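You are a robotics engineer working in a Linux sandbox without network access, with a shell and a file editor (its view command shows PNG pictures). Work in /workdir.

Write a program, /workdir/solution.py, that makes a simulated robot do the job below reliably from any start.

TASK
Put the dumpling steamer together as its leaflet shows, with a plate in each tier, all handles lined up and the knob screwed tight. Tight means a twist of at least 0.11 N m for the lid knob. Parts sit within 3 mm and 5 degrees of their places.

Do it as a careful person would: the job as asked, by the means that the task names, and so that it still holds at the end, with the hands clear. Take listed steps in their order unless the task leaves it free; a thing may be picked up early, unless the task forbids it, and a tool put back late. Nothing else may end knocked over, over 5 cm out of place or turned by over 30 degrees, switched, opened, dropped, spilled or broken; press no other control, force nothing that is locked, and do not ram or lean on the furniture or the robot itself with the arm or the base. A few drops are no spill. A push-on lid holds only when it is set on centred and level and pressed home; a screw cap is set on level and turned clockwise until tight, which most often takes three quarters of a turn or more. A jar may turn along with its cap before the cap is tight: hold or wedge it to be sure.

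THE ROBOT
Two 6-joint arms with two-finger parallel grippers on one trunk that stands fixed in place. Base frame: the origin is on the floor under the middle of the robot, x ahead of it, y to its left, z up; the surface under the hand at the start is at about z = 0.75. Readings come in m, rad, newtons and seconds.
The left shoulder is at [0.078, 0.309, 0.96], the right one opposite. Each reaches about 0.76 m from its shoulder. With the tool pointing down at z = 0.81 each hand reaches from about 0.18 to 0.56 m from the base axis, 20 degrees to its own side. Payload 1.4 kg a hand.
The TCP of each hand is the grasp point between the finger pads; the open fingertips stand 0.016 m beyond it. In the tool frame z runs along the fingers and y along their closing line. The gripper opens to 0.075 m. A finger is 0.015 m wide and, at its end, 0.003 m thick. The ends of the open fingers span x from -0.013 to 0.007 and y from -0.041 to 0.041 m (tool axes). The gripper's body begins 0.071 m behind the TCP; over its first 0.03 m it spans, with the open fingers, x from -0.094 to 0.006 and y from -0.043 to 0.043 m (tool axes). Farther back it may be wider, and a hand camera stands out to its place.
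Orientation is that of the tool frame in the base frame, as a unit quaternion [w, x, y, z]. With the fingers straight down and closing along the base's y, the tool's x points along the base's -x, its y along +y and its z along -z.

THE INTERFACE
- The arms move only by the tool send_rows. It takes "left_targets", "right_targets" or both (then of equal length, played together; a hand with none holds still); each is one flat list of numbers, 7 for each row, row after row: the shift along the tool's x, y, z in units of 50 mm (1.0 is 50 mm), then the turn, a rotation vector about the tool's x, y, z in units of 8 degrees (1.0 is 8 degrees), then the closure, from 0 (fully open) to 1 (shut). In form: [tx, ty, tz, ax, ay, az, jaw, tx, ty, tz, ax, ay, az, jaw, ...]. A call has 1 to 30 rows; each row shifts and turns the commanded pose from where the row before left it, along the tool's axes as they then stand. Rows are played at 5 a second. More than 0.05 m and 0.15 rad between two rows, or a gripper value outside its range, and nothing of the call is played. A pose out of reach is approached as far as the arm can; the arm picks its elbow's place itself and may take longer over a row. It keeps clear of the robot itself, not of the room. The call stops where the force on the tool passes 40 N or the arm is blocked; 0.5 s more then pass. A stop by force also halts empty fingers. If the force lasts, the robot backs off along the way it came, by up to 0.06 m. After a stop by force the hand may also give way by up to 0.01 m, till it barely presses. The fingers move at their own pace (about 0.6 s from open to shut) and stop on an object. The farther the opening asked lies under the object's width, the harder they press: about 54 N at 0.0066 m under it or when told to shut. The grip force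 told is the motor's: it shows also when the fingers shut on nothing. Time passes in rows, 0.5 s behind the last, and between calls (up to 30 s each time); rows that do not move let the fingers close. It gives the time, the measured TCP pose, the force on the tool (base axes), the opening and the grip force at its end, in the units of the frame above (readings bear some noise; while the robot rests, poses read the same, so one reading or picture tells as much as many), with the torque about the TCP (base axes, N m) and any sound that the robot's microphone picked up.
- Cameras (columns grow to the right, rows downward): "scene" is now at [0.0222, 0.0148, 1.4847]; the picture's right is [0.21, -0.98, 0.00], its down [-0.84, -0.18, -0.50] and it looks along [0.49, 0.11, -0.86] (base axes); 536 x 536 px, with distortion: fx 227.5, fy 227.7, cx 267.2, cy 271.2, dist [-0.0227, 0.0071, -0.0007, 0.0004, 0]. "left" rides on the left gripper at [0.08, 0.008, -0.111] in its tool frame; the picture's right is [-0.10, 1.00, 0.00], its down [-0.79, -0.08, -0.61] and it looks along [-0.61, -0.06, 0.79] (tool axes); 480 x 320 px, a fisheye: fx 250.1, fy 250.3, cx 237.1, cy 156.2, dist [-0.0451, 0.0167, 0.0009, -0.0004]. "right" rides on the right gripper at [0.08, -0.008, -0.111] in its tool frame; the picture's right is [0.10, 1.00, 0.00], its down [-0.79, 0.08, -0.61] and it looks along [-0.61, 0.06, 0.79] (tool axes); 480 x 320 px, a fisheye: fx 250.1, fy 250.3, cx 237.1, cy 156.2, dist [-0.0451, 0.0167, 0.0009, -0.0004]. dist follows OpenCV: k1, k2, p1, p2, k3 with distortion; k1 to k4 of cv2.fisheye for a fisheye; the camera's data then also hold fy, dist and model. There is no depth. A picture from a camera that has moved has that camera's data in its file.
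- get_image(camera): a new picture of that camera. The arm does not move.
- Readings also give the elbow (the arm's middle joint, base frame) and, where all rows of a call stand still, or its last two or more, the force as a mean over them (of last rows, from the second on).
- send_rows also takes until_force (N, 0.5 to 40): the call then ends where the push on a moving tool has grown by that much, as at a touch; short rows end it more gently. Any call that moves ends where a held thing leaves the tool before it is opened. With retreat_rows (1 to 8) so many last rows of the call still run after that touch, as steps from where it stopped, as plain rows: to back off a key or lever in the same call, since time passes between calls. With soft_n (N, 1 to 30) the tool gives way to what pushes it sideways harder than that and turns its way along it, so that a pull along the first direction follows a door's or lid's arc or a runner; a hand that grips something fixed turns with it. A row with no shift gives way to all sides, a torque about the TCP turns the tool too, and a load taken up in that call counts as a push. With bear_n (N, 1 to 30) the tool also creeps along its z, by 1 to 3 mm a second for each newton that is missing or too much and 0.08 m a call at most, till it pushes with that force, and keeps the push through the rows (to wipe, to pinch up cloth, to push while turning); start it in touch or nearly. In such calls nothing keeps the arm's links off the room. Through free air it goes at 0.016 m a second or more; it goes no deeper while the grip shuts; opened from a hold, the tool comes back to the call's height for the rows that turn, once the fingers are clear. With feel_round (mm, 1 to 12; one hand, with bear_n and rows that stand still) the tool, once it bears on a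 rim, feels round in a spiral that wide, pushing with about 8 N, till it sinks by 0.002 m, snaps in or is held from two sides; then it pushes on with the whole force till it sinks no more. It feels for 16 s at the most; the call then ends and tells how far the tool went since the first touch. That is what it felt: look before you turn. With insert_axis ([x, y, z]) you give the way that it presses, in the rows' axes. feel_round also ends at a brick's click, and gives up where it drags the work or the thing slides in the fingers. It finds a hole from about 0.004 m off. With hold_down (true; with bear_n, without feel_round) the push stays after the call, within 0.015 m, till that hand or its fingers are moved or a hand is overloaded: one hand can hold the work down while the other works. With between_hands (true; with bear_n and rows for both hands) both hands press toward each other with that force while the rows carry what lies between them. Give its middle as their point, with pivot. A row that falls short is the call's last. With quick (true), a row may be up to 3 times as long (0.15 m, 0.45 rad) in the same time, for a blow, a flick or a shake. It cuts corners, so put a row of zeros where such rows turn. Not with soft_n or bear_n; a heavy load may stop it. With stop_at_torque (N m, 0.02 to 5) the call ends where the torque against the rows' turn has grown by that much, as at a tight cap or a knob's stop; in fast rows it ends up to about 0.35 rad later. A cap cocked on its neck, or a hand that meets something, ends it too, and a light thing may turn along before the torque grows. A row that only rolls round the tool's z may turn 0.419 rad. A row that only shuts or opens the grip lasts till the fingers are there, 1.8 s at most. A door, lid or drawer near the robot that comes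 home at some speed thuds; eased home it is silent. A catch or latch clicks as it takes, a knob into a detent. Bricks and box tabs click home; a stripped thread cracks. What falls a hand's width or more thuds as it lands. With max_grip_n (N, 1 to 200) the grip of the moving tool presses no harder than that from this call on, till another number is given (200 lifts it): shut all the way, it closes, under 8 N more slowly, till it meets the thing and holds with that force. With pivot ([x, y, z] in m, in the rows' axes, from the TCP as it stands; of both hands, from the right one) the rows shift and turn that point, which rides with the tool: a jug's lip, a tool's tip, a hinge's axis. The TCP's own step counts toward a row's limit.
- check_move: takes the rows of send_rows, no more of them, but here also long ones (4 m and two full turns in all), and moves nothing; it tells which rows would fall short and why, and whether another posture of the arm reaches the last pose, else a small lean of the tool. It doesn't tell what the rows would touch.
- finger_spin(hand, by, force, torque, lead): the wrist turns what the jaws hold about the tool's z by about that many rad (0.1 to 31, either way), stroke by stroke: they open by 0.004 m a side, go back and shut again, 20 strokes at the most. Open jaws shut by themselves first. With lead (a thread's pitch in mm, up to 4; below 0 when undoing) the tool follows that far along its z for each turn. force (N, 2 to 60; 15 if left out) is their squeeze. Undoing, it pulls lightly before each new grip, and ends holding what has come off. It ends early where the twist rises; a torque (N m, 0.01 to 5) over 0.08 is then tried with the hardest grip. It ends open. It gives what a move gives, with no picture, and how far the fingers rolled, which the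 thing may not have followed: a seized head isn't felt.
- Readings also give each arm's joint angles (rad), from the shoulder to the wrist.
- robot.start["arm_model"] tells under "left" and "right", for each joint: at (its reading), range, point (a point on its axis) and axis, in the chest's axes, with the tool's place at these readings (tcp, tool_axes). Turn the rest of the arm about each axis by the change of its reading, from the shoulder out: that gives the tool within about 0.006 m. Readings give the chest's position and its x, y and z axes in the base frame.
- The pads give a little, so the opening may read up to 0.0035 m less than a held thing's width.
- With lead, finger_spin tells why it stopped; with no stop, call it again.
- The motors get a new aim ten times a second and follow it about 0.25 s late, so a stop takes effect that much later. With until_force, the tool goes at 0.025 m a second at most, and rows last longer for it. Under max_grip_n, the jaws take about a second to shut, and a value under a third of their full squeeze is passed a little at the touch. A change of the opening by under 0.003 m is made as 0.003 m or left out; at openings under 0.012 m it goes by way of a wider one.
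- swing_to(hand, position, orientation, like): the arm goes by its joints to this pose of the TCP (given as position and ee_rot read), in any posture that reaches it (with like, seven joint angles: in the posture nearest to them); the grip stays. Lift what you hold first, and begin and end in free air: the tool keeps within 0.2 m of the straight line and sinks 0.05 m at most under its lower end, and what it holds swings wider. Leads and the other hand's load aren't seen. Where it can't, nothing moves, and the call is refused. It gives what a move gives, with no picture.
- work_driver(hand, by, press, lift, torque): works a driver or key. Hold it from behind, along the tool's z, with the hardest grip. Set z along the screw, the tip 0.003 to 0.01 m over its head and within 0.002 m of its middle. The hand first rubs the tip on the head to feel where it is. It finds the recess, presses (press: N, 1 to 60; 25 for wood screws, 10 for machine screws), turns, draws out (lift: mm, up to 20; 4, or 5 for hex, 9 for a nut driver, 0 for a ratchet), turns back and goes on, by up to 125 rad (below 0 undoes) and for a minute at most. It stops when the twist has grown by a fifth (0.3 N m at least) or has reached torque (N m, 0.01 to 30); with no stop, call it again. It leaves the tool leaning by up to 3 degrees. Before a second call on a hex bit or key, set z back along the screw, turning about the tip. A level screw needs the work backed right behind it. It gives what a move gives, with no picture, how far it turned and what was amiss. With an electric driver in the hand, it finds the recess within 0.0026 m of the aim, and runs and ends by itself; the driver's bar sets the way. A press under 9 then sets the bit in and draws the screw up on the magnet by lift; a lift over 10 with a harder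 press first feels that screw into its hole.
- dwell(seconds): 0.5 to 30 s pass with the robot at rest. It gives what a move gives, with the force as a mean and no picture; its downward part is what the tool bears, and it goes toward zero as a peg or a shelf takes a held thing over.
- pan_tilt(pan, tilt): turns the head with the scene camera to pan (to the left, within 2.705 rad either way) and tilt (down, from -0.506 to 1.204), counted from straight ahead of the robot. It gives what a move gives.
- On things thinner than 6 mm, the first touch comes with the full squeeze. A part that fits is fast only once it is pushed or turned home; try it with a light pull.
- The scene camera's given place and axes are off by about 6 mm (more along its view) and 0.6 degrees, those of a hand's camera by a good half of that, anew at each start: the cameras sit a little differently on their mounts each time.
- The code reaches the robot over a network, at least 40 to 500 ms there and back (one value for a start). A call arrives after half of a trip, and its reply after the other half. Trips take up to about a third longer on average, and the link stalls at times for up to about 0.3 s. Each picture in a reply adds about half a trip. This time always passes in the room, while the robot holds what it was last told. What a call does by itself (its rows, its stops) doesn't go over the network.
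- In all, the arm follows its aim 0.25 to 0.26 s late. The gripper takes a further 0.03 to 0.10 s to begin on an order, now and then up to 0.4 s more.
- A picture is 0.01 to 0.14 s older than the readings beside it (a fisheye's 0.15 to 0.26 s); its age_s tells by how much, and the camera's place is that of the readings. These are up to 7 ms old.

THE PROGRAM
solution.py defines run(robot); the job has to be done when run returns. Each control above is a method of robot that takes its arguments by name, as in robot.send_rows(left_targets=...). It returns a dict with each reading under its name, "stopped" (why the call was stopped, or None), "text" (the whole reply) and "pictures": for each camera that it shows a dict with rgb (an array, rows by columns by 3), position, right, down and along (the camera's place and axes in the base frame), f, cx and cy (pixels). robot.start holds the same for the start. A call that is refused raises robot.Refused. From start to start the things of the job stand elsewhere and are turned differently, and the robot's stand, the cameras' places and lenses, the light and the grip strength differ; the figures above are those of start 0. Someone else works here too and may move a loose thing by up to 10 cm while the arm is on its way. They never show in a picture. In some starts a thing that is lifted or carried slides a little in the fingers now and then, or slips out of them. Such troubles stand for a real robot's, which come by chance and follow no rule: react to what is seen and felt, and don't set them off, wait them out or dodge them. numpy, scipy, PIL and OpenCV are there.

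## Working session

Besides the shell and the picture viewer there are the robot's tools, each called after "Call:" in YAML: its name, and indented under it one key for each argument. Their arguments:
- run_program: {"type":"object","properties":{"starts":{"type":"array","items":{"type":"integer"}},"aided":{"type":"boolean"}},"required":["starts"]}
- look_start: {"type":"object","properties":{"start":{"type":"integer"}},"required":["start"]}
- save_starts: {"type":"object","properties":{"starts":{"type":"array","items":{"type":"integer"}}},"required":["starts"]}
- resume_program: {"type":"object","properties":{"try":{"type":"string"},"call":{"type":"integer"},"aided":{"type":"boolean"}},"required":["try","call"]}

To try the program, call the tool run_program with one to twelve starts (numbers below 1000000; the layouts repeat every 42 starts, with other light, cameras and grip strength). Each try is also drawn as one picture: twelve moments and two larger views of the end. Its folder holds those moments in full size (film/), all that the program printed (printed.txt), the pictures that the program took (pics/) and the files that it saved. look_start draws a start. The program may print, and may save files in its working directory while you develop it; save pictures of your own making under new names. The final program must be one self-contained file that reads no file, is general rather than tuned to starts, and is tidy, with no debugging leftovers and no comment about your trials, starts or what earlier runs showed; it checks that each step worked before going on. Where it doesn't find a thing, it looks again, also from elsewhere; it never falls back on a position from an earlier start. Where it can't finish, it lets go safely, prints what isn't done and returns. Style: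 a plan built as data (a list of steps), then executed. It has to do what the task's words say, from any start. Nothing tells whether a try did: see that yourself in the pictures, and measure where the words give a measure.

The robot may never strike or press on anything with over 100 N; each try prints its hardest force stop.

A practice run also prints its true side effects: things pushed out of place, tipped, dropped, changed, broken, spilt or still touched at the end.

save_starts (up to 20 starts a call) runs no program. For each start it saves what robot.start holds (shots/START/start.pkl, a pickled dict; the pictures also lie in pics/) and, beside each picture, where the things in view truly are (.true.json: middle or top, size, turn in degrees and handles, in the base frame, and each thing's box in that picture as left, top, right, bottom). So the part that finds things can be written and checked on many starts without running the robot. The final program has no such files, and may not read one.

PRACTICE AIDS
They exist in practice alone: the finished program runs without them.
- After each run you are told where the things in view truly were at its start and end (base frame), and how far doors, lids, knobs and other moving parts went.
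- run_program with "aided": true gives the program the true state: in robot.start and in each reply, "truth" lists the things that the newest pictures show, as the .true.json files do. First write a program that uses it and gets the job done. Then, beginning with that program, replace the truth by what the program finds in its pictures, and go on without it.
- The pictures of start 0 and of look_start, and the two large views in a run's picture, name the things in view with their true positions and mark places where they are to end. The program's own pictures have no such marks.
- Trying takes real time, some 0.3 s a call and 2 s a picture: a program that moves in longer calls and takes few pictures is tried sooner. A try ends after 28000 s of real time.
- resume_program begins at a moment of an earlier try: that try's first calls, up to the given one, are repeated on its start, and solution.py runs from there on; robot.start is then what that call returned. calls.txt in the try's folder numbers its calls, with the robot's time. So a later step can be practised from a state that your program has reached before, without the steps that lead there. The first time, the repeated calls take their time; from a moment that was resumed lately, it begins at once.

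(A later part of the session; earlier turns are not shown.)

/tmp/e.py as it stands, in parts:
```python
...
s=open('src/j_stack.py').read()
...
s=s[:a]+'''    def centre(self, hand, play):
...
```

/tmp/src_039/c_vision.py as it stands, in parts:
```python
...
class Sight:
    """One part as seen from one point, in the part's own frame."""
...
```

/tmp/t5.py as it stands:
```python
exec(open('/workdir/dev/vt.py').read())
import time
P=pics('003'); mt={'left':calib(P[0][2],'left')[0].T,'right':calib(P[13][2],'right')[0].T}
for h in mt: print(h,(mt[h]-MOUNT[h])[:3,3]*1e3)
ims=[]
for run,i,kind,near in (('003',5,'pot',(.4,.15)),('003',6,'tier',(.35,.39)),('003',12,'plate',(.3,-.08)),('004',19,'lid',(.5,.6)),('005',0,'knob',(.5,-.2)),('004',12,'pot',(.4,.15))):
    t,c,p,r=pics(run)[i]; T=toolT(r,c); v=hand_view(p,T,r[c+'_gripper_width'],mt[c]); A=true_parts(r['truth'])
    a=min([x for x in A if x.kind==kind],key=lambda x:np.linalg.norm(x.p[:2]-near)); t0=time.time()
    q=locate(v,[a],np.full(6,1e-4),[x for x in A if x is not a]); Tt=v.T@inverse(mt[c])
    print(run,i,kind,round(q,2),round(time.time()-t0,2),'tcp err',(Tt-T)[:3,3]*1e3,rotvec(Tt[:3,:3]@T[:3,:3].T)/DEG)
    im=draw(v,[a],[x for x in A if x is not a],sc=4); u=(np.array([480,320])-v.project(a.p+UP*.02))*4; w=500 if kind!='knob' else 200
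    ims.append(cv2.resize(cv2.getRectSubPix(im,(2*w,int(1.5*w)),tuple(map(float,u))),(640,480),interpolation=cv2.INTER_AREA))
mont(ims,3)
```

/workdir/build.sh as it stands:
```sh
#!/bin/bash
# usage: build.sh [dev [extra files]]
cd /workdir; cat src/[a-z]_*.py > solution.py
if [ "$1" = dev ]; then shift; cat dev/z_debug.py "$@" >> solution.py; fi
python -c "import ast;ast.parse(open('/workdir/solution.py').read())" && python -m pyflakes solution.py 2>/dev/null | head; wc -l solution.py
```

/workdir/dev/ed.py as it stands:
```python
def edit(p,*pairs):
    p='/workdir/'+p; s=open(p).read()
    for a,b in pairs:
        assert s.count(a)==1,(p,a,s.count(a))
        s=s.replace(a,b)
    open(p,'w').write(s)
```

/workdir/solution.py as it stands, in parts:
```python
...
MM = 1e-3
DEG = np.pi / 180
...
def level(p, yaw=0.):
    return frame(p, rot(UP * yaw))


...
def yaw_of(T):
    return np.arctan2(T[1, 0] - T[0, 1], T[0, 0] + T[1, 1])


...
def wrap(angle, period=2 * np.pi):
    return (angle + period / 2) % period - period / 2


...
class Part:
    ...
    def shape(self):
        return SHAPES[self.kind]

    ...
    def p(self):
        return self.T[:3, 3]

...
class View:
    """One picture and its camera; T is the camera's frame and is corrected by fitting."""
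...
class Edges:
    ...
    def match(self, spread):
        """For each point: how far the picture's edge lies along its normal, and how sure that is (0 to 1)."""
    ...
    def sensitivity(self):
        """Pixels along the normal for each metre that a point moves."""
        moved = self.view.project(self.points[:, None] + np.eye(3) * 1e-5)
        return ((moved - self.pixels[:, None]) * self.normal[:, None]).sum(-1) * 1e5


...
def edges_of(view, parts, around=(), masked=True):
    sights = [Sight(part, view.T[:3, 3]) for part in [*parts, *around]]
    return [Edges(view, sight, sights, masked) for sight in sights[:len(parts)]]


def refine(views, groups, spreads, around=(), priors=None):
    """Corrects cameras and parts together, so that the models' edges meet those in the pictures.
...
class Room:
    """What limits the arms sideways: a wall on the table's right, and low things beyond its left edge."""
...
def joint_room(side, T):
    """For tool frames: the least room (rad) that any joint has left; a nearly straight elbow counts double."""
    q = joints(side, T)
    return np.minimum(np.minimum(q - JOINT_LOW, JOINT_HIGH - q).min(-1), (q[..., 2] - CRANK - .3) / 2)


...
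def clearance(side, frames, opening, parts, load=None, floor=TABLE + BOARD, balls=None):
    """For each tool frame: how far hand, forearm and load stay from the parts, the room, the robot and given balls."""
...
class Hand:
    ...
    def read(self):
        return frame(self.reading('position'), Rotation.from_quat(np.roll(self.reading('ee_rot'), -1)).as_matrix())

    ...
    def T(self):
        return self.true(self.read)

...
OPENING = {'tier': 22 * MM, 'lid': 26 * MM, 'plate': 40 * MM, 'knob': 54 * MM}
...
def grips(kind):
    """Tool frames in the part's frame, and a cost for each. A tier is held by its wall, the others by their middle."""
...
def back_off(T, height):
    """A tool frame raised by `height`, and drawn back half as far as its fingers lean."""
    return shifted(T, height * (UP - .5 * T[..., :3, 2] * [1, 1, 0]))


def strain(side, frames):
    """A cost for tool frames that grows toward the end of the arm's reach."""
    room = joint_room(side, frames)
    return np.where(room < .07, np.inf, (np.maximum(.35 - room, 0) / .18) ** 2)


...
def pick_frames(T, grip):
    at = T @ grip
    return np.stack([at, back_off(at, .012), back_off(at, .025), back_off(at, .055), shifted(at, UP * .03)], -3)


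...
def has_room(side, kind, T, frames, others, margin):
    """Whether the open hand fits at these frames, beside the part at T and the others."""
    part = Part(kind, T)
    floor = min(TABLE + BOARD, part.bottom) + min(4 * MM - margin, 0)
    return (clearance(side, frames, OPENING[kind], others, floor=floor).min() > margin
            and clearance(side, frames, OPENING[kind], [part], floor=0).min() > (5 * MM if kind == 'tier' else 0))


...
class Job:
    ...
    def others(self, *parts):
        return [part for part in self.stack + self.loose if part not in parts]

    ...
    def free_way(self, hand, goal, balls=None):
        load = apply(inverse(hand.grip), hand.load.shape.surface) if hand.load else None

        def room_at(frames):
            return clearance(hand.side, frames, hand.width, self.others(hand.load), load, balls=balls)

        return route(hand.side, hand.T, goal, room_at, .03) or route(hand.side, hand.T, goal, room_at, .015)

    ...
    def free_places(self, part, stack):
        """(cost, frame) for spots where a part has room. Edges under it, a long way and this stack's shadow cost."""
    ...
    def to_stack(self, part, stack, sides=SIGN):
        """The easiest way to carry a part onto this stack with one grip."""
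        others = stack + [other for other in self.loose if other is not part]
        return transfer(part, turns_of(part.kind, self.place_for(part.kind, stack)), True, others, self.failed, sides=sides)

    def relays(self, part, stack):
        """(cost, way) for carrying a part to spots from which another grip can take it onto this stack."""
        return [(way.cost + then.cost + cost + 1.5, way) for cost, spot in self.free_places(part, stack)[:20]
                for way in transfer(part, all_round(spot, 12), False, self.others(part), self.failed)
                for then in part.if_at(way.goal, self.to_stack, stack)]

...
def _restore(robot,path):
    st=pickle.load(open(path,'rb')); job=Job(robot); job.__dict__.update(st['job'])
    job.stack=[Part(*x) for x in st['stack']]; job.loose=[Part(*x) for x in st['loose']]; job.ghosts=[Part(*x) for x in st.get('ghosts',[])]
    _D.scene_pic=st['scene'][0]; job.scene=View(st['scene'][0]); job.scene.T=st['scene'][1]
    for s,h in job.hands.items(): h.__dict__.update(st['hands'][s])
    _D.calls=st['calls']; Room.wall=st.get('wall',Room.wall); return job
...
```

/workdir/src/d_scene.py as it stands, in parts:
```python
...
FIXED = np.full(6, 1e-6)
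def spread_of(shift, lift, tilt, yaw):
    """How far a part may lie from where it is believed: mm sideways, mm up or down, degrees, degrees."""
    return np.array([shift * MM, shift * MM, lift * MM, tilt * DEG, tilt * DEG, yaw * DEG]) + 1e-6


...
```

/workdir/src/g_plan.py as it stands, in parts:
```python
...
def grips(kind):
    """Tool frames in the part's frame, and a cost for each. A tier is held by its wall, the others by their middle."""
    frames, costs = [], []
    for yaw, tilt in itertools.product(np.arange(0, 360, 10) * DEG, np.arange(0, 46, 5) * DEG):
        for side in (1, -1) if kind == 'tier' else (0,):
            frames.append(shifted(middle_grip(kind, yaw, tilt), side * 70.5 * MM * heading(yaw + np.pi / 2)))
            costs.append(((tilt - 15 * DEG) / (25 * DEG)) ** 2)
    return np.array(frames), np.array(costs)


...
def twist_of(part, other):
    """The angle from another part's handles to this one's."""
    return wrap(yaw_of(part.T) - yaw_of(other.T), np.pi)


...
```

```bash
cd /workdir && ls runs/041_start11/snap* && cat > /tmp/t2.py <<'E'
import os; os.chdir('/tmp')
exec(open('/workdir/solution.py').read())
import glob
class R: start={}
snap=sorted(glob.glob('/workdir/runs/041_start11/snap*.pkl'),key=lambda s:int(s.split('snap')[-1][:-4]))[-1]
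st=pickle.load(open(snap,'rb'))
R.start=st['hands']['left']['readings']
job=_restore(R,snap)
np.set_printoptions(precision=3,suppress=True,linewidth=200)
print(Room.wall,[ (p.kind,p.p) for p in job.loose])
lid=job.loose[0]
fr,c=grips('lid')
cost=c+strain('left',pick_frames(lid.T,fr)).max(-1)
for i in np.flatnonzero(np.isfinite(cost)):
    P=pick_frames(lid.T,fr[i]); T=lid.T@fr[i]
    print(i,round(cost[i],2),np.arccos(-T[2,2])/DEG,joint_room('left',P),has_room('left','lid',lid.T,P,job.others(lid),5*MM),clearance('left',P,OPENING['lid'],job.others(lid)), bool(job.free_way(job.hands['left'],back_off(T,.055))))
print(job.to_stack(lid,job.stack)); print(job.free_places(lid,job.stack)[:5]); print(job.relays(lid,job.stack))
E
python /tmp/t2.py
```

```text
runs/041_start11/snap130.pkl
runs/041_start11/snap15.pkl
runs/041_start11/snap159.pkl
runs/041_start11/snap161.pkl
runs/041_start11/snap19.pkl
runs/041_start11/snap251.pkl
runs/041_start11/snap280.pkl
runs/041_start11/snap282.pkl
runs/041_start11/snap400.pkl
runs/041_start11/snap406.pkl
runs/041_start11/snap50.pkl
runs/041_start11/snap52.pkl
-0.45000000000000007 [('lid', array([0.629, 0.618, 0.755])), ('knob', array([ 0.471, -0.206,  0.753]))]
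[]
[(np.float64(0.4693392454428746), array([[ 1.000,  0.000,  0.000,  0.460],
       [ 0.000,  1.000,  0.000, -0.070],
       [ 0.000,  0.000,  1.000,  0.754],
       [ 0.000,  0.000,  0.000,  1.000]])), (np.float64(0.4708120094615773), array([[1.000, 0.000, 0.000, 0.460],
       [0.000, 1.000, 0.000, 0.400],
       [0.000, 0.000, 1.000, 0.754],
       [0.000, 0.000, 0.000, 1.000]])), (np.float64(0.4793188521520098), array([[ 1.000,  0.000,  0.000,  0.510],
       [ 0.000,  1.000,  0.000, -0.070],
       [ 0.000,  0.000,  1.000,  0.754],
       [ 0.000,  0.000,  0.000,  1.000]])), (np.float64(0.4804290713491988), array([[ 1.000,  0.000,  0.000,  0.410],
       [ 0.000,  1.000,  0.000, -0.070],
       [ 0.000,  0.000,  1.000,  0.754],
       [ 0.000,  0.000,  0.000,  1.000]])), (np.float64(0.48076104560236754), array([[1.000, 0.000, 0.000, 0.510],
       [0.000, 1.000, 0.000, 0.400],
       [0.000, 0.000, 1.000, 0.754],
       [0.000, 0.000, 0.000, 1.000]]))]
[]
```

```bash
cd /workdir && python - <<'E'
exec(open('dev/ed.py').read())
edit('src/g_plan.py',("np.arange(0, 46, 5) * DEG):\n        for side","np.arange(0, 56, 5) * DEG):\n        for side"))
E
./build.sh dev; python /tmp/t2.py 2>&1 | cut -c1-150 | head -30
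cat > dev/s1.py <<'E'
import re,sys,glob,numpy as np
np.set_printoptions(precision=1,suppress=True,linewidth=200,floatmode='fixed')
allr=[]
for d in sorted(sum([glob.glob(f'/workdir/runs/{r}*') for r in sys.argv[1:]],[])):
    rows=[];last=''
    for l in open(d+'/trace.txt'):
        if 'look<read_stack' in l: last=l
        if 'STACK est' in l and 'inspect' in last:
            a,b=l.split('TRUE')
            e=np.array(re.findall(r'[tl]\(([-\d.]+),([-\d.]+);([-\d.]+)\)',a),float); t=np.array(re.findall(r'[tl]\(([-\d.]+),([-\d.]+);([-\d.]+)\)',b),float)
            if len(e)==4==len(t): rows.append(e-t)
    if rows:
        r=np.array(rows); print(d.split('/')[-1],len(r),'x',r[:,:,0].mean(0),'y',r[:,:,1].mean(0),'yaw',r[:,:,2].mean(0)); allr.append(r.mean(0))
r=np.array(allr); print('mean',r.mean(0).T,'sd',r.std(0).T,sep='\n')
E
python dev/s1.py 040 041
```

```text
2153 solution.py
-0.45000000000000007 [('lid', array([0.629, 0.618, 0.755])), ('knob', array([ 0.471, -0.206,  0.753]))]
119 4.21 50.715839755456464 [0.141 0.158 0.173 0.197 0.119] True [0.031 0.043 0.056 0.081 0.061] True
130 4.13 45.63782872840544 [0.114 0.133 0.149 0.176 0.085] True [0.031 0.043 0.056 0.086 0.061] True
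131 3.21 50.63782618453524 [0.222 0.238 0.254 0.281 0.205] True [0.031 0.043 0.056 0.086 0.061] True
142 3.3 45.700735298020795 [0.165 0.183 0.199 0.227 0.141] True [0.031 0.043 0.056 0.086 0.061] True
143 2.88 50.700034350355615 [0.263 0.280 0.296 0.325 0.249] True [0.031 0.043 0.056 0.086 0.061] True
154 3.1 45.90307846820023 [0.180 0.198 0.214 0.243 0.158] True [0.031 0.043 0.056 0.086 0.061] True
155 2.8 50.90020795821718 [0.276 0.293 0.309 0.339 0.262] True [0.030 0.042 0.055 0.085 0.060] True
166 3.3 46.237333839316044 [0.165 0.182 0.199 0.227 0.141] True [0.031 0.043 0.056 0.086 0.061] True
167 2.88 51.23113409957615 [0.263 0.280 0.296 0.325 0.249] True [0.029 0.041 0.054 0.084 0.059] True
178 4.13 46.69126362206664 [0.113 0.132 0.148 0.175 0.085] True [0.031 0.043 0.056 0.086 0.061] True
179 3.2 51.68104348150071 [0.221 0.238 0.254 0.281 0.206] True [0.028 0.040 0.053 0.083 0.058] True
191 4.2 52.23423365995735 [0.140 0.157 0.172 0.197 0.119] True [0.027 0.039 0.052 0.082 0.057] True
[Transfer(side='left', part=Part(kind='lid', T=array([[-0.014,  0.997,  0.075,  0.629],
       [-1.000, -0.015,  0.013,  0.618],
       [ 0.014, -0.075,  0.997,  0.755],
       [ 0.000,  0.000,  0.000,  1.000]])), grip=array([[ 0.287, -0.866, -0.410,  0.004],
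       [-0.497, -0.500,  0.709, -0.007],
       [-0.819,  0.000, -0.574,  0.048],
       [ 0.000,  0.000,  0.000,  1.000]]), goal=array([[-0.016,  1.000,  0.000,  0.461],
       [-1.000, -0.016,  0.000,  0.165],
       [ 0.000,  0.000,  1.000,  0.936],
       [ 0.000,  0.000,  0.000,  1.000]]), final=True, cost=np.float64(2.799804268817248))]
[(np.float64(0.4693392454428746), array([[ 1.000,  0.000,  0.000,  0.460],
       [ 0.000,  1.000,  0.000, -0.070],
       [ 0.000,  0.000,  1.000,  0.754],
       [ 0.000,  0.000,  0.000,  1.000]])), (np.float64(0.4708120094615773), array([[1.000, 0.000, 0.000, 0.460],
       [0.000, 1.000, 0.000, 0.400],
       [0.000, 0.000, 1.000, 0.754],
       [0.000, 0.000, 0.000, 1.000]])), (np.float64(0.4793188521520098), array([[ 1.000,  0.000,  0.000,  0.510],
040_start22 8 x [0.1 0.8 0.9 1.4] y [-0.3  0.1 -0.3 -0.0] yaw [-0.1 -0.3 -0.1 -0.3]
041_start1 7 x [0.4 0.7 1.5 1.1] y [ 0.0 -0.5 -0.2 -0.3] yaw [ 0.0 -0.4 -1.0 -0.4]
041_start2 7 x [-0.3 -0.4  0.7  0.3] y [0.3 0.2 0.4 0.8] yaw [ 0.3  0.3 -0.5 -0.1]
041_start3 7 x [0.2 0.9 1.9 1.8] y [0.9 0.9 1.1 1.1] yaw [ 0.5  0.4 -0.0  0.2]
041_start31 10 x [-0.0  0.1  1.0  1.2] y [0.3 0.2 0.0 0.2] yaw [-0.1 -0.1 -0.6 -0.5]
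041_start37 7 x [0.1 0.6 1.5 1.3] y [ 0.2 -0.2 -0.1  0.0] yaw [ 0.4  0.2 -0.4 -0.0]
mean
[[ 0.1  0.5  1.2  1.2]
 [ 0.2  0.1  0.1  0.3]
 [ 0.2  0.0 -0.5 -0.2]]
sd
[[0.2 0.4 0.4 0.5]
 [0.4 0.4 0.5 0.5]
 [0.2 0.3 0.3 0.2]]
```

```bash
cd /workdir && cat src/c_vision.py
```

```text
# ---------------------------------------------------------------- pictures

class View:
    """One picture and its camera; T is the camera's frame and is corrected by fitting."""

    def __init__(self, picture):
        u, _, v = np.linalg.svd(np.array([picture[k] for k in ('right', 'down', 'along')], float).T)
        self.T = frame(picture['position'], u @ v)
        self.f = np.array([picture['f'], picture['fy']])
        self.c = np.array([picture['cx'], picture['cy']])
        self.k = picture['dist']
        self.fisheye = picture['model'] == 'fisheye'
        self.rgb = picture['rgb']
        self.grey = cv2.GaussianBlur(self.rgb.astype(np.float32).mean(2), (0, 0), .6)
        self.bright = cv2.GaussianBlur(self.grey, (0, 0), 2) + .25 * np.median(self.grey)
        self.slope = np.dstack([cv2.Scharr(self.grey, -1, 1, 0), cv2.Scharr(self.grey, -1, 0, 1)]) / 32
        self.noise = np.percentile(np.abs(self.slope), 40) * 1.6
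        self.open = np.zeros(self.grey.shape, np.uint8)
        self.open[3:-3, 3:-3] = 1
        if self.fisheye:
            rows, columns = np.indices(self.grey.shape)
            self.open[np.hypot(columns - self.c[0], rows - self.c[1]) > 252] = 0
        self.pivot = np.zeros(3)
        self.sigma = np.array([6 * MM] * 3 + [.6 * DEG] * 3)

    def lens(self, X):
        """Pixels of points given in the camera's frame."""
        k = self.k
        if self.fisheye:
            r = np.hypot(X[..., 0], X[..., 1]) + 1e-12
            t = np.arctan2(r, X[..., 2])
            t2 = t * t
            return X[..., :2] * (t * (1 + t2 * (k[0] + t2 * (k[1] + t2 * (k[2] + t2 * k[3])))) / r)[..., None] * self.f + self.c
        depth = np.maximum(X[..., 2], .01)
        x, y = X[..., 0] / depth, X[..., 1] / depth
        r2 = x * x + y * y
        g = 1 + r2 * (k[0] + r2 * (k[1] + r2 * k[4]))
        return np.stack([x * g + 2 * k[2] * x * y + k[3] * (r2 + 2 * x * x),
                         y * g + k[2] * (r2 + 2 * y * y) + 2 * k[3] * x * y], -1) * self.f + self.c

    def project(self, points):
        return self.lens((points - self.T[:3, 3]) @ self.T[:3, :3])

    def shows(self, pixels):
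        return sample(self.open, pixels, cv2.INTER_NEAREST) > 0

    def blank(self, points, margin):
        """Leaves out the part of the picture that a convex body covers."""
        border = Outline(points, self.T[:3, 3])
        pixels = self.project(np.vstack([border.loop, border.samples(60)[0]]))
        hull = cv2.convexHull(np.clip(pixels, -2000, 2000).round().astype(np.int32))
        cv2.fillConvexPoly(self.open, hull, 0)
        cv2.polylines(self.open, [hull], True, 0, 2 * margin)

    def blank_all(self, T, bodies, margin):
        for points in bodies:
            self.blank(apply(T, points), margin)
        self.__dict__.pop('edge_maps', None)

    @cached_property
    def edge_maps(self):
        """Softened edge strength for 16 directions of the normal; first of steel edges, then of black ones."""
        maps = []
        for black in (False, True):
            for k in range(16 if black else 8):
                c, s, _ = heading(k * np.pi / 8)
                across = self.slope @ np.float32([c, s])
                edge = self.strength(across if black else np.abs(across), self.slope @ np.float32([-s, c]), self.bright, black)
                edge = cv2.dilate(np.float32(edge * self.open), np.ones((3, 3)))
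                maps.append((cv2.GaussianBlur(edge, (0, 0), 1.5) - .7 * cv2.blur(edge, (25, 25))) * self.open)
        return np.array(maps[:8] + maps)

    def strength(self, across, along, bright, black):
        contrast = (across - .7 * np.abs(along) - self.noise) / (bright + 1)
        return np.clip(np.where(black, (contrast - .02) / .07, contrast / .03), 0, 1)


def sample(image, pixels, how=cv2.INTER_LINEAR):
    """The image's values at pixels of any array shape."""
    flat = np.asarray(pixels, np.float32).reshape(-1, 2)
    n = len(flat)
    grid = np.zeros((n // 1024 + 1, 1024, 2), np.float32)
    grid.reshape(-1, 2)[:n] = flat
    values = cv2.remap(image, grid, None, how).reshape(-1, *image.shape[2:])[:n]
    return values.reshape(pixels.shape[:-1] + image.shape[2:])


class Outline:
    """The silhouette of a convex body, seen from a point."""

    def __init__(self, points, eye):
        self.eye, self.middle = eye, points.mean(0)
        w = unit(self.middle - eye)
        u = unit(np.cross(w, [.6, .64, .48]))
        self.axes = np.array([u, np.cross(w, u), w])
        flat = self.flatten(points)
        order = cv2.convexHull((flat * 1e3).astype(np.float32), returnPoints=False)[:, 0]
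        self.loop, self.flat = points[np.r_[order, order[0]]], flat[np.r_[order, order[0]]]

    def flatten(self, points):
        X = (points - self.eye) @ self.axes.T
        return X[:, :2] / np.maximum(X[:, 2:], 1e-3)

    def covers(self, points, margin):
        sides = unit(np.diff(self.flat, axis=0))
        normals = np.stack([sides[:, 1], -sides[:, 0]], -1)
        return (self.flatten(points) @ normals.T - (self.flat[:-1] * normals).sum(1)).max(1) < margin

    def hides(self, points, margin):
        return self.covers(points, margin) & ((points - self.middle) @ self.axes[2] > 0)

    def samples(self, n):
        """Evenly spaced points and the steps between them, such that the outside lies on the left."""
        way = np.r_[0, np.cumsum(np.linalg.norm(np.diff(self.flat, axis=0), axis=1))]
        at = (np.arange(n)[:, None] + [0, -.2, .2]) % n * way[-1] / n
        X = np.stack([np.interp(at, way, self.loop[:, i]) for i in range(3)], -1)
        return X[:, 0], (X[:, 2] - X[:, 1]) * 2.5


class Sight:
    """One part as seen from one point, in the part's own frame."""

    def __init__(self, part, eye):
        self.part, self.into = part, inverse(part.T)
        self.eye = apply(self.into, eye)
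        self.blacks = [Outline(b, self.eye) for b in part.shape.blacks]
        self.steels = [Outline(b, self.eye) for b in part.shape.steels]

    def hides(self, points, margin, but=None):
        eye, rays = self.eye, points - self.eye
        end = 1 - 3 * MM / np.linalg.norm(rays, axis=1)
        hidden = np.zeros(len(points), bool)
        a, b = (rays[:, :2] ** 2).sum(1) + 1e-12, rays[:, :2] @ eye[:2]
        for r, low, high in np.array(self.part.shape.walls) * MM:
            square = b * b - a * (eye[:2] @ eye[:2] - r * r)
            for sign in (-1, 1):
                t = (sign * np.sqrt(np.abs(square)) - b) / a
                z = eye[2] + t * rays[:, 2]
                hidden |= (square > 0) & (t > 0) & (t < end) & (z > low) & (z < high)
        for inner, outer, z in np.array(self.part.shape.discs) * MM:
            t = (z - eye[2]) / (rays[:, 2] + 1e-12)
            r = np.linalg.norm(eye[:2] + t[:, None] * rays[:, :2], axis=1)
            hidden |= (t > 0) & (t < end) & (r > inner) & (r < outer)
        for body in self.blacks:
            if body is not but:
                hidden |= body.hides(points, margin) if but is None else body.covers(points, margin)
        for body in self.steels:
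            hidden |= body.hides(points, 0) if but is None else body.covers(points, margin)
        return hidden

    def edges(self, margin):
        """Rows of point (3), step to the next point (3), weight, black or not and group; in the room's frame."""
        shape, out = self.part.shape, []

        def add(points, steps, weight, body=None):
            rows = np.c_[points, steps, np.tile([weight, body is not None, len(out)], (len(points), 1))]
            out.append(rows[~self.hides(points, margin, body)])

        for r, z, bead, weight in shape.rings:
            points = ring(r, z) * MM
            steps, rays = np.cross(UP, points) * 2 * np.pi / len(points), points - self.eye
            aside = unit(np.cross(steps, rays)) * np.maximum(bead * MM, .6 * margin * np.linalg.norm(rays, axis=1))[:, None]
            for side in ((1, -1) if bead else (0,)):
                add(points + side * aside, steps, weight)
        for body in self.blacks:
            add(*body.samples(32), 1.5, body)
        for chain in shape.lines:
            for start, step in zip(chain, np.diff(chain, axis=0)):
                n = int(np.linalg.norm(step) / (3 * MM)) + 1
                add(start + (np.arange(n)[:, None] + .5) * step / n, np.tile(step / n, (n, 1)), 1.5, chain)
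        for r, low, high in np.array(shape.walls[:1]) * MM:
            away = np.linalg.norm(self.eye[:2])
            if away > 1.1 * r and high - low > 20 * MM:
                heights = np.arange(low + 3 * MM, high - 2 * MM, 5 * MM)
                for sign in (-1, 1):
                    side = heading(np.arctan2(self.eye[1], self.eye[0]) + sign * np.arccos(shape.radius / away))
                    add(side * shape.radius + heights[:, None] * UP, np.tile(UP * 5 * MM, (len(heights), 1)), .7)
        rows = np.vstack(out)
        rows[:, :3], rows[:, 3:6] = apply(self.part.T, rows[:, :3]), rows[:, 3:6] @ self.part.T[:3, :3].T
        return rows


class Edges:
    """The edges of one part that a view should show."""

    def __init__(self, view, sight, others, masked=True):
        margin = 1.5 / view.f[0]
        rows = sight.edges(margin)
        for other in others:
            if other is not sight and len(rows):
                rows = rows[~other.hides(apply(other.into, rows[:, :3]), margin)]
        pixels = view.project(rows[:, :3])
        if masked:
            keep = view.shows(pixels)
            rows, pixels = rows[keep], pixels[keep]
        steps = (view.project(rows[:, :3] + rows[:, 3:6] * .1) - pixels) * 10
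        self.view, self.points, self.pixels, self.along = view, rows[:, :3], pixels, unit(steps)
        self.normal = np.stack([self.along[:, 1], -self.along[:, 0]], -1)
        self.length = np.linalg.norm(steps, axis=1)
        self.weight = rows[:, 6] * np.minimum(self.length / 4, 1)
        self.black, self.group = rows[:, 7] > 0, rows[:, 8]

    def match(self, spread):
        """For each point: how far the picture's edge lies along its normal, and how sure that is (0 to 1)."""
        view = self.view
        offsets = np.arange(-2.5 * spread - .5, 2.5 * spread + .6, .5)
        line = self.pixels[:, None] + self.normal[:, None] * offsets[:, None]
        reach = self.along[:, None] * np.minimum(self.length * .35, 2.5)[:, None, None]
        slope = sum(sample(view.slope, line + s * reach) for s in (-1, 0, 1)) / 3
        across = (slope * self.normal[:, None]).sum(-1)
        across = np.where(self.black[:, None], across, np.abs(across))
        strength = view.strength(across, (slope * self.along[:, None]).sum(-1), sample(view.bright, line), self.black[:, None])
        before, here, after = across[:, :-2], across[:, 1:-1], across[:, 2:]
        peak = (here > before) & (here >= after) & view.shows(line[:, 1:-1])
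        where = offsets[1:-1] + peak * .25 * (before - after) / np.minimum(before - 2 * here + after, -1e-6)
        belief = peak * strength[:, 1:-1] * np.exp(-.5 * (where / spread) ** 2)
        pull = belief ** 2
        return (pull * where).sum(1) / (pull.sum(1) + 1e-9), belief.max(1, initial=0)

    def sensitivity(self):
        """Pixels along the normal for each metre that a point moves."""
        moved = self.view.project(self.points[:, None] + np.eye(3) * 1e-5)
        return ((moved - self.pixels[:, None]) * self.normal[:, None]).sum(-1) * 1e5


def hidden(points, eye, parts):
    """Which points these parts hide from an eye."""
    sights = [Sight(part, eye) for part in parts]
    return np.any([sight.hides(apply(sight.into, points), 0) for sight in sights] + [np.zeros(len(points))], 0)


def edges_of(view, parts, around=(), masked=True):
    sights = [Sight(part, view.T[:3, 3]) for part in [*parts, *around]]
    return [Edges(view, sight, sights, masked) for sight in sights[:len(parts)]]


def refine(views, groups, spreads, around=(), priors=None):
    """Corrects cameras and parts together, so that the models' edges meet those in the pictures.

    groups: (parts, sigma) for each set of parts that moves as one; sigma tells how far it may lie from
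    where it is believed: three shifts and three turns in the room's axes. priors: the believed frames,
    if they are not the present ones. Returns the covariance of all corrections."""
    parts = [part for members, _ in groups for part in members]
    owner = [len(views) + g for g, (members, _) in enumerate(groups) for _ in members]
    bodies = [[view] for view in views] + [members for members, _ in groups]
    pivots = [view.pivot for view in views] + [np.zeros(3)] * len(groups)
    priors = priors or [members[0].T for members in bodies]
    firmness = 1 / np.concatenate([view.sigma for view in views] + [sigma for _, sigma in groups]) ** 2
    for spread in spreads:
        centres = [apply(members[0].T, pivot) for members, pivot in zip(bodies, pivots)]
        strayed = np.concatenate([np.r_[centre - apply(prior, pivot), rotvec(members[0].T[:3, :3] @ prior[:3, :3].T)]
                                  for members, centre, prior, pivot in zip(bodies, centres, priors, pivots)])
        H, g = np.diag(firmness), -firmness * strayed
        for v, view in enumerate(views):
            for edges, b in zip(edges_of(view, parts, around), owner):
                offset, belief = edges.match(spread)
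                G = edges.sensitivity()
                J = np.zeros((len(G), len(g)))
                for body, sign in ((v, -1), (b, 1)):
                    J[:, 6 * body:6 * body + 6] = sign * np.c_[G, np.cross(edges.points - centres[body], G)]
                weight = edges.weight * belief / (spread * spread + 1)
                H += J.T @ (J * weight[:, None])
                g += J.T @ (offset * weight)
        for members, centre, step in zip(bodies, centres, np.linalg.solve(H, g).reshape(-1, 6)):
            for member in members:
                member.T = shifted(turned(member.T, step[3:], centre), step[:3])
    return np.linalg.inv(H)


def support(view, parts, around=(), spread=.8):
    """For each part: the weight of its edges that the picture confirms and that it should show; steel, black."""
    out = []
    for edges in edges_of(view, parts, around):
        found = edges.match(spread)[1] * edges.weight
        out.append([[found[which].sum(), edges.weight[which].sum()] for which in (~edges.black, edges.black)])
    return np.array(out)


def search(view, parts, around, reach, count):
    """The best few frames of the camera for these parts, among all that are turned by up to `reach`."""
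    found = edges_of(view, parts, around, masked=False)
    points, normal, black, weight = (np.concatenate([getattr(e, name) for e in found])
                                     for name in ('points', 'normal', 'black', 'weight'))
    layer = np.round(np.arctan2(normal[:, 1], normal[:, 0]) * 8 / np.pi).astype(int) % 16 + 16 * black
    eye, gaze = view.T[:3, 3], unit(points.mean(0) - view.T[:3, 3])
    side = unit(np.cross(gaze, view.T[:3, 1]))
    steps = np.arange(-reach, reach + 1e-9, 3 / view.f[0])
    turns = rot((steps[:, None, None] * side + steps[:, None] * np.cross(gaze, side)).reshape(-1, 3)) @ view.T[:3, :3]
    nearer = np.array([-8, 0, 8]) * MM
    scores = []
    for shift in nearer:
        pixels = view.lens((points - eye - gaze * shift) @ turns).round().astype(int)
        columns, rows = np.clip(pixels, 0, np.array(view.grey.shape[::-1]) - 1).transpose(2, 0, 1)
        scores.append(view.edge_maps[layer, rows, columns] @ weight)
    best, depth = np.max(scores, 0), np.argmax(scores, 0)
    grid = np.float32(best.reshape(len(steps), -1))
    peaks = np.flatnonzero(grid >= cv2.dilate(grid, np.ones((3, 3))))
    return [frame(eye + gaze * nearer[depth[i]], turns[i]) for i in peaks[np.argsort(-best[peaks])][:count]]


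def quality(found):
    """From the sums of `support`: the share of a part's edges that were seen; black edges must not be missing."""
    (steel, steel_due), (black, black_due) = found
    return (steel + black - .5 * (black_due - black)) / (steel_due + black_due + 8)


def locate(view, parts, sigma, around=(), reach=9 * DEG, leans=()):
    """Finds parts that stand as one in a view and corrects them and the camera. Returns the fit's quality.

    It starts from what is believed, from the best turns of the camera within reach, and from these leans of the parts."""
    bodies = [view, *parts]
    before = [body.T for body in bodies]

    def fit(frames, spreads=(4, 3, 2, 1.5, 1.2, 1)):
        for body, T in zip(bodies, frames):
            body.T = T
        refine([view], [(parts, sigma)], spreads, around, before[:2])
        return quality(support(view, parts, around).sum(0)), [body.T for body in bodies]

    starts = [view.T] + (search(view, parts, around, reach, 4) if reach else [])
    fits = sorted((fit([start] + before[1:]) for start in starts), key=lambda found: -found[0])
    for (_, (camera, *frames)), lean in itertools.product(fits[:2], leans):
        middle = Part(parts[0].kind, frames[0]).middle
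        fits.append(fit([camera] + [turned(T, lean, middle) for T in frames]))
    return fit(max(fits, key=lambda found: found[0])[1], (1.5, 1, 1))[0]
```

```bash
cd /workdir && cat > dev/s2.py <<'E'
import os,sys,glob; os.chdir('/tmp')
exec(open('/workdir/solution.py').read().split('# ======== development hooks')[0])
import pickle
np.set_printoptions(precision=2,suppress=True,linewidth=200,floatmode='fixed')
K={'steamer pot':'pot','steamer tier':'tier','steamer lid':'lid','perforated plate':'plate','lid knob':'knob'}
def load(p):
    out=[];f=open(p,'rb')
    try:
        while 1: out.append(pickle.load(f))
    except EOFError: return out
def pairs(runs):
    for d in sorted(sum([glob.glob(f'/workdir/runs/{r}*') for r in runs],[])):
        pics={i:p for i,c,p in load(d+'/pics.pkl')}
        cs=[c for c in load(d+'/cases.pkl') if c['who']=='look<read_stack<inspect']
        for a,b in zip(cs[::2],cs[1::2]):
            kinds=[k for k,_ in b['parts']]
            if 'lid' not in kinds: continue
            ts=[t for t in b['truth'] if t['name'] in K]; pot=[t for t in ts if 'pot' in t['name']][0]
            on=sorted([t for t in ts if np.linalg.norm((np.array(t['centre'])-pot['centre'])[:2])<.02 and K[t['name']] in('pot','tier','lid')],key=lambda t:t['foot_top_z'][0])
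            if len(on)!=5: continue
            tr=np.array([[*(np.array(t['centre'])-pot['centre'])[:2]*1e3,wrap(t['yaw']-pot['yaw'],180)] for t in on])
            yield d.split('/')[-1],[(pics[c['pic']],c) for c in (a,b)],tr
def build(pc):
    views=[]
    for p,c in pc:
        v=View(p); v.T=c['T2']; v.pivot=c['pivot']; v.sigma=c['vsigma']; v.open=np.unpackbits(c['open']).reshape(v.grey.shape); views.append(v)
    parts=[Part(k,T) for (k,_),T in zip(pc[1][1]['parts'],pc[1][1]['parts2'])]
    return views,parts
if __name__=='__main__' and len(sys.argv)>1 and sys.argv[1]=='make':
    pickle.dump(list(pairs(sys.argv[2:])),open('/tmp/pairs.pkl','wb'))
E
python dev/s2.py make 040 041; cat > /tmp/t3.py <<'E'
import sys; sys.argv=sys.argv[:1]
exec(open('/workdir/dev/s2.py').read())
P=pickle.load(open('/tmp/pairs.pkl','rb')); print(len(P))
from collections import defaultdict
acc=defaultdict(list)
for name,pc,tr in P:
    views,parts=build(pc); H=[p for p in parts if p.shape.handle_z]; pot=H[0]
    for p,t in zip(H[1:],tr[1:]):
        p.T=level([*(pot.p[:2]+t[:2]*MM),p.p[2]],yaw_of(pot.T)+t[2]*DEG)
    if parts[-1].kind=='knob': parts[-1].T=level([*H[-1].p[:2],parts[-1].p[2]])
    refine(views,[(parts,FIXED)],(2,1.5,1,1,1))
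    for vi,v in enumerate(views):
        for k,(p,e) in enumerate(zip(parts,edges_of(v,parts))):
            if p.kind=='plate': continue
            o,b=e.match(1.2); G=np.linalg.norm(e.sensitivity(),axis=1)
            for g in np.unique(e.group):
                m=e.group==g; w=(b*e.weight)[m]
                if w.sum()>1: acc[vi,k,p.kind,int(g)].append(((o[m]*w).sum()/w.sum(),w.sum(),e.weight[m].sum(),G[m].mean()/1e3,e.normal[m].mean(0)[1]))
for k in sorted(acc):
    a=np.array(acc[k]); print(k,len(a),'off px %.2f sd %.2f w %.1f of %.1f px/mm %.2f ny %.2f'%(a[:,0].mean(),a[:,0].std(),*a[:,1:].mean(0)))
E
python /tmp/t3.py; sed -n 1,40p src/d_scene.py | head -5; grep -n "def best_turn" -A18 src/*.py
```

```text
46
(0, 0, 'pot', 0) 42 off px -0.12 sd 0.16 w 19.5 of 21.8 px/mm 0.67 ny 0.85
(0, 0, 'pot', 1) 46 off px 0.13 sd 0.18 w 18.1 of 26.9 px/mm 0.66 ny 0.62
(0, 0, 'pot', 2) 46 off px 0.06 sd 0.14 w 8.7 of 10.8 px/mm 0.58 ny 0.60
(0, 0, 'pot', 3) 46 off px -0.09 sd 0.14 w 7.6 of 8.8 px/mm 0.57 ny -0.00
(0, 0, 'pot', 4) 46 off px -0.06 sd 0.36 w 12.1 of 13.2 px/mm 0.62 ny -0.13
(0, 0, 'pot', 5) 46 off px -0.10 sd 0.13 w 2.4 of 2.5 px/mm 0.59 ny -0.22
(0, 0, 'pot', 6) 46 off px -0.17 sd 0.17 w 4.4 of 4.8 px/mm 0.60 ny 0.06
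(0, 1, 'tier', 0) 34 off px -0.41 sd 0.38 w 13.4 of 17.4 px/mm 0.73 ny 0.85
(0, 1, 'tier', 1) 43 off px -0.07 sd 0.17 w 16.1 of 23.1 px/mm 0.70 ny 0.57
(0, 1, 'tier', 3) 25 off px -0.19 sd 0.89 w 1.3 of 4.7 px/mm 0.68 ny 0.86
(0, 1, 'tier', 4) 45 off px 0.18 sd 0.14 w 7.6 of 10.8 px/mm 0.66 ny 0.66
(0, 1, 'tier', 6) 46 off px -0.20 sd 0.15 w 7.9 of 8.9 px/mm 0.61 ny -0.04
(0, 1, 'tier', 7) 46 off px -0.26 sd 0.13 w 12.7 of 13.6 px/mm 0.66 ny -0.13
(0, 1, 'tier', 8) 5 off px 0.19 sd 0.11 w 1.0 of 1.3 px/mm 0.64 ny -0.20
(0, 1, 'tier', 9) 44 off px -0.33 sd 0.22 w 2.5 of 3.0 px/mm 0.65 ny 0.05
(0, 3, 'tier', 0) 31 off px -0.16 sd 0.30 w 11.6 of 15.1 px/mm 0.78 ny 0.76
(0, 3, 'tier', 1) 46 off px 0.04 sd 0.15 w 13.3 of 18.0 px/mm 0.74 ny 0.44
(0, 3, 'tier', 3) 22 off px -0.15 sd 0.99 w 1.5 of 5.4 px/mm 0.74 ny 0.89
(0, 3, 'tier', 4) 39 off px -0.10 sd 0.22 w 6.8 of 9.9 px/mm 0.71 ny 0.62
(0, 3, 'tier', 6) 46 off px -0.18 sd 0.17 w 8.0 of 9.7 px/mm 0.64 ny 0.00
(0, 3, 'tier', 7) 46 off px -0.24 sd 0.16 w 12.6 of 13.8 px/mm 0.70 ny -0.14
(0, 3, 'tier', 8) 27 off px -0.00 sd 0.20 w 1.3 of 1.4 px/mm 0.68 ny -0.18
(0, 3, 'tier', 9) 40 off px -0.09 sd 0.22 w 2.7 of 3.5 px/mm 0.69 ny 0.03
(0, 5, 'tier', 0) 46 off px 0.12 sd 0.16 w 15.7 of 23.3 px/mm 0.84 ny 0.87
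(0, 5, 'tier', 1) 46 off px -0.10 sd 0.19 w 18.8 of 30.9 px/mm 0.80 ny 0.40
(0, 5, 'tier', 3) 36 off px -0.50 sd 0.40 w 1.5 of 5.9 px/mm 0.81 ny 0.96
(0, 5, 'tier', 4) 44 off px -0.10 sd 0.18 w 5.1 of 7.1 px/mm 0.74 ny 0.48
(0, 5, 'tier', 6) 46 off px -0.18 sd 0.24 w 7.1 of 8.4 px/mm 0.67 ny -0.14
(0, 5, 'tier', 7) 46 off px -0.28 sd 0.27 w 9.2 of 10.5 px/mm 0.75 ny -0.48
(0, 5, 'tier', 8) 26 off px -0.20 sd 0.27 w 1.5 of 1.9 px/mm 0.71 ny -0.17
(0, 5, 'tier', 9) 46 off px 0.10 sd 0.37 w 3.1 of 4.0 px/mm 0.72 ny 0.02
(0, 7, 'lid', 0) 46 off px -0.13 sd 0.14 w 23.5 of 34.1 px/mm 0.78 ny 0.26
(0, 7, 'lid', 1) 41 off px -0.16 sd 0.11 w 11.0 of 12.3 px/mm 0.67 ny 0.27
(0, 7, 'lid', 2) 41 off px -0.11 sd 0.36 w 5.0 of 8.0 px/mm 0.76 ny -0.41
(0, 8, 'knob', 0) 39 off px -0.11 sd 0.11 w 15.0 of 15.9 px/mm 0.74 ny 0.44
(0, 8, 'knob', 1) 39 off px -0.38 sd 0.19 w 10.4 of 11.7 px/mm 0.75 ny -0.52
(1, 0, 'pot', 0) 44 off px -0.33 sd 0.18 w 11.7 of 14.0 px/mm 0.67 ny 0.82
(1, 0, 'pot', 1) 46 off px 0.07 sd 0.11 w 16.9 of 22.5 px/mm 0.65 ny 0.58
(1, 0, 'pot', 2) 46 off px 0.18 sd 0.11 w 7.5 of 10.0 px/mm 0.58 ny 0.59
(1, 0, 'pot', 3) 39 off px 0.02 sd 0.07 w 16.5 of 17.1 px/mm 0.69 ny -0.43
(1, 0, 'pot', 4) 7 off px 0.00 sd 0.04 w 18.1 of 18.5 px/mm 0.71 ny -0.38
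(1, 0, 'pot', 5) 46 off px -0.08 sd 0.22 w 4.1 of 4.7 px/mm 0.60 ny -0.05
(1, 0, 'pot', 6) 46 off px 0.14 sd 0.13 w 4.6 of 4.6 px/mm 0.60 ny 0.23
(1, 1, 'tier', 0) 45 off px -0.48 sd 0.20 w 9.8 of 15.0 px/mm 0.73 ny 0.90
(1, 1, 'tier', 1) 46 off px 0.15 sd 0.13 w 16.8 of 25.3 px/mm 0.71 ny 0.70
(1, 1, 'tier', 3) 39 off px 0.91 sd 0.40 w 1.4 of 3.4 px/mm 0.68 ny 0.84
(1, 1, 'tier', 4) 46 off px 0.08 sd 0.08 w 6.5 of 8.4 px/mm 0.66 ny 0.63
(1, 1, 'tier', 6) 39 off px -0.12 sd 0.13 w 14.3 of 19.2 px/mm 0.75 ny -0.38
(1, 1, 'tier', 7) 7 off px -0.18 sd 0.17 w 15.4 of 20.0 px/mm 0.78 ny -0.38
(1, 1, 'tier', 8) 45 off px -0.03 sd 0.19 w 2.4 of 2.6 px/mm 0.65 ny -0.03
(1, 1, 'tier', 9) 46 off px 0.14 sd 0.18 w 2.8 of 3.0 px/mm 0.64 ny 0.21
(1, 3, 'tier', 0) 44 off px -0.58 sd 0.29 w 11.4 of 18.7 px/mm 0.79 ny 0.91
(1, 3, 'tier', 1) 46 off px 0.11 sd 0.12 w 16.6 of 25.2 px/mm 0.77 ny 0.76
(1, 3, 'tier', 3) 12 off px 0.17 sd 0.42 w 1.2 of 3.9 px/mm 0.73 ny 0.80
(1, 3, 'tier', 4) 46 off px 0.04 sd 0.12 w 6.8 of 9.8 px/mm 0.71 ny 0.72
(1, 3, 'tier', 6) 39 off px -0.01 sd 0.11 w 17.5 of 19.7 px/mm 0.82 ny -0.43
(1, 3, 'tier', 7) 7 off px -0.12 sd 0.07 w 19.8 of 21.5 px/mm 0.86 ny -0.38
(1, 3, 'tier', 8) 44 off px -0.18 sd 0.27 w 2.9 of 3.0 px/mm 0.68 ny -0.02
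(1, 3, 'tier', 9) 46 off px 0.05 sd 0.35 w 3.2 of 3.5 px/mm 0.68 ny 0.20
(1, 5, 'tier', 0) 46 off px 0.24 sd 0.17 w 12.3 of 17.0 px/mm 0.83 ny 0.79
(1, 5, 'tier', 1) 46 off px 0.03 sd 0.26 w 11.8 of 24.6 px/mm 0.78 ny 0.25
(1, 5, 'tier', 3) 5 off px -0.09 sd 0.37 w 1.3 of 6.0 px/mm 0.80 ny 0.95
(1, 5, 'tier', 4) 46 off px 0.02 sd 0.18 w 6.7 of 10.0 px/mm 0.77 ny 0.77
(1, 5, 'tier', 6) 39 off px 0.08 sd 0.09 w 18.7 of 20.0 px/mm 0.89 ny -0.50
(1, 5, 'tier', 7) 7 off px 0.04 sd 0.07 w 19.8 of 20.9 px/mm 0.94 ny -0.52
(1, 5, 'tier', 8) 46 off px -0.20 sd 0.23 w 3.8 of 4.0 px/mm 0.72 ny -0.01
(1, 5, 'tier', 9) 30 off px -0.30 sd 0.21 w 2.2 of 3.7 px/mm 0.72 ny 0.18
(1, 7, 'lid', 0) 46 off px -0.08 sd 0.11 w 20.4 of 28.0 px/mm 0.77 ny 0.12
(1, 7, 'lid', 1) 46 off px -0.16 sd 0.13 w 12.9 of 20.1 px/mm 0.88 ny -0.27
(1, 7, 'lid', 2) 44 off px -0.67 sd 0.31 w 5.0 of 11.5 px/mm 0.65 ny 0.35
(1, 8, 'knob', 0) 39 off px -0.08 sd 0.14 w 7.4 of 16.0 px/mm 0.75 ny 0.44
(1, 8, 'knob', 1) 39 off px -0.25 sd 0.13 w 10.9 of 11.4 px/mm 0.75 ny -0.53


# ---------------------------------------------------------------- finding the parts in a whole picture

TABLE = .75
src/d_scene.py:107:def best_turn(views, part, around):
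src/d_scene.py-108-    """The part's frame, turned about its axis till its handles meet those in the pictures."""
src/d_scene.py-109-    def score(angle):
src/d_scene.py-110-        found, due = sum(support(view, [Part(part.kind, part.T @ level((0, 0, 0), angle))], around, 1.5)[0, 1] for view in views)
src/d_scene.py-111-        return found / (due + 10) - abs(angle) / 4
src/d_scene.py-112-
src/d_scene.py-113-    return part.T @ level((0, 0, 0), max(np.arange(-30, 31, 1.5) * DEG, key=score))
src/d_scene.py-114-
src/d_scene.py-115-
src/d_scene.py-116-def best_set(options, wanted, gap=.11):
src/d_scene.py-117-    """One candidate for each wanted kind, none overlapping another, with the highest quality in all."""
src/d_scene.py-118-    least = .38
src/d_scene.py-119-    choices = []
src/d_scene.py-120-    for kind in sorted(set(wanted)):
src/d_scene.py-121-        good = [fit for fit in options[kind] if fit[0] > least][:wanted.count(kind) + 3]
src/d_scene.py-122-        choices.append([c for n in range(wanted.count(kind) + 1) for c in itertools.combinations(good, n)])
src/d_scene.py-123-    sets = [()]
src/d_scene.py-124-    for choice in choices:
src/d_scene.py-125-        sets = [have + more for have in sets for more in choice
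```

```bash
cd /workdir && cat > /tmp/t4.py <<'E'
import sys; sys.argv=sys.argv[:1]
exec(open('/workdir/dev/s2.py').read())
P=pickle.load(open('/tmp/pairs.pkl','rb'))
B=[(n,*build(pc),tr) for n,pc,tr in P[::2]]
_edges=Sight.edges
def trial(tag,wf=None,sig=3,spreads=((3,2,1.5),(1.5,1,1))):
    def edges(s,m):
        r=_edges(s,m)
        if wf: r[:,6]*=[wf(s.part.kind,int(g)) for g in r[:,8]]
        return r
    Sight.edges=edges; E={}
    for name,views,parts,tr in B:
        keep=[b.T for b in views+parts]
        H=[p for p in parts if p.shape.handle_z]; pot=H[0]
        groups=[([pot],spread_of(0,0,0,3))]+[([p]+parts[8:]*(p.kind=='lid'),spread_of(sig,.1,.1,5)) for p in H[1:]]
        for sp in spreads: refine(views,groups,sp)
        E.setdefault(name,[]).append(np.array([[*(p.p-pot.p)[:2]/MM,twist_of(p,pot)/DEG] for p in H[1:]])-tr[1:])
        for b,T in zip(views+parts,keep): b.T=T
    r=np.array([np.mean(e,0) for e in E.values()]); a=np.vstack(list(E.values()))
    print(tag,'x',r[:,:,0].mean(0),'y',r[:,:,1].mean(0),'yaw',r[:,:,2].mean(0),'rms',np.sqrt((a[:,:,:2]**2).sum(-1).mean(0)),flush=True)
trial('base')
trial('no ring0',lambda k,g:0 if k!='lid' and k!='knob' and g==0 else 1)
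trial('no ring0,3',lambda k,g:0 if k in('pot','tier') and g==0 or k=='tier' and g==3 else 1)
trial('no walls',lambda k,g:0 if k=='pot' and g>=5 or k=='tier' and g>=8 else 1)
trial('walls x3',lambda k,g:3 if k=='pot' and g>=5 or k=='tier' and g>=8 else 1)
trial('no ring0 walls x3',lambda k,g:3 if k=='pot' and g>=5 or k=='tier' and g>=8 else 0 if k in('pot','tier') and g==0 else 1)
trial('no blacks',lambda k,g:0.1 if k=='pot' and g in(3,4) or k=='tier' and g in(6,7) or k=='lid' and g>0 else 1)
E
python /tmp/t4.py
```

```text
base x [0.08 0.45 1.17 1.20] y [0.20 0.16 0.17 0.29] yaw [-0.48 -0.03 -0.46 -0.16] rms [0.68 0.99 1.48 1.59]
no ring0 x [ 0.18  0.03 -0.01 -0.02] y [0.53 0.69 0.67 0.88] yaw [-0.57  0.01 -0.09  0.20] rms [0.89 1.21 1.23 1.47]
no ring0,3 x [ 0.07 -0.13 -0.15 -0.27] y [0.45 0.64 0.59 0.80] yaw [-0.57  0.03 -0.11  0.21] rms [0.83 1.19 1.18 1.49]
no walls x [0.05 0.32 1.19 1.24] y [0.19 0.11 0.13 0.17] yaw [-0.46  0.02 -0.48 -0.20] rms [0.73 0.98 1.60 1.60]
walls x3 x [0.10 0.53 1.09 1.13] y [0.18 0.19 0.18 0.38] yaw [-0.50 -0.08 -0.44 -0.12] rms [0.65 1.01 1.40 1.54]
no ring0 walls x3 x [ 0.03  0.01  0.04 -0.13] y [0.41 0.59 0.56 0.81] yaw [-0.54 -0.01 -0.17  0.21] rms [0.77 1.13 1.13 1.42]
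no blacks x [-0.13 -0.06  0.83  0.59] y [ 0.32 -0.10  0.23 -0.10] yaw [-0.50  0.04 -0.52 -0.16] rms [0.90 0.91 1.39 1.25]
```

```bash
cd /workdir && python - <<'E'
s=open('/tmp/t4.py').read().split("trial('base')")[0]
s+='''
trial('no tier ring0',lambda k,g:0 if k=='tier' and g==0 else 1)
trial('no pot ring0',lambda k,g:0 if k=='pot' and g==0 else 1)
trial('ring0 .3',lambda k,g:.3 if k in('pot','tier') and g==0 else 1)
trial('no ring0, blacks .3',lambda k,g:0 if k in('pot','tier') and g==0 else .3 if k=='pot' and g in(3,4) or k=='tier' and g in(6,7) or k=='lid' and g>0 else 1)
trial('base sig 1.5',None,1.5)
'''
open('/tmp/t5.py','w').write(s)
E
python /tmp/t5.py
```

```text
no tier ring0 x [0.56 0.59 0.76 0.93] y [0.42 0.51 0.40 0.59] yaw [-0.67 -0.10 -0.23 -0.04] rms [0.94 1.14 1.24 1.49]
no pot ring0 x [-0.05  0.25  0.91  0.88] y [0.28 0.26 0.32 0.44] yaw [-0.45  0.01 -0.41 -0.07] rms [0.78 1.08 1.43 1.54]
ring0 .3 x [0.23 0.34 0.68 0.76] y [0.44 0.52 0.49 0.68] yaw [-0.54 -0.01 -0.25  0.02] rms [0.83 1.15 1.32 1.52]
no ring0, blacks .3 x [-0.01 -0.21 -0.15 -0.32] y [0.53 0.62 0.52 0.52] yaw [-0.53  0.05 -0.12  0.23] rms [0.84 1.21 1.32 1.38]
base sig 1.5 x [-0.05  0.26  0.90  0.91] y [0.15 0.11 0.10 0.22] yaw [-0.45 -0.01 -0.42 -0.10] rms [0.69 0.96 1.39 1.55]
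```

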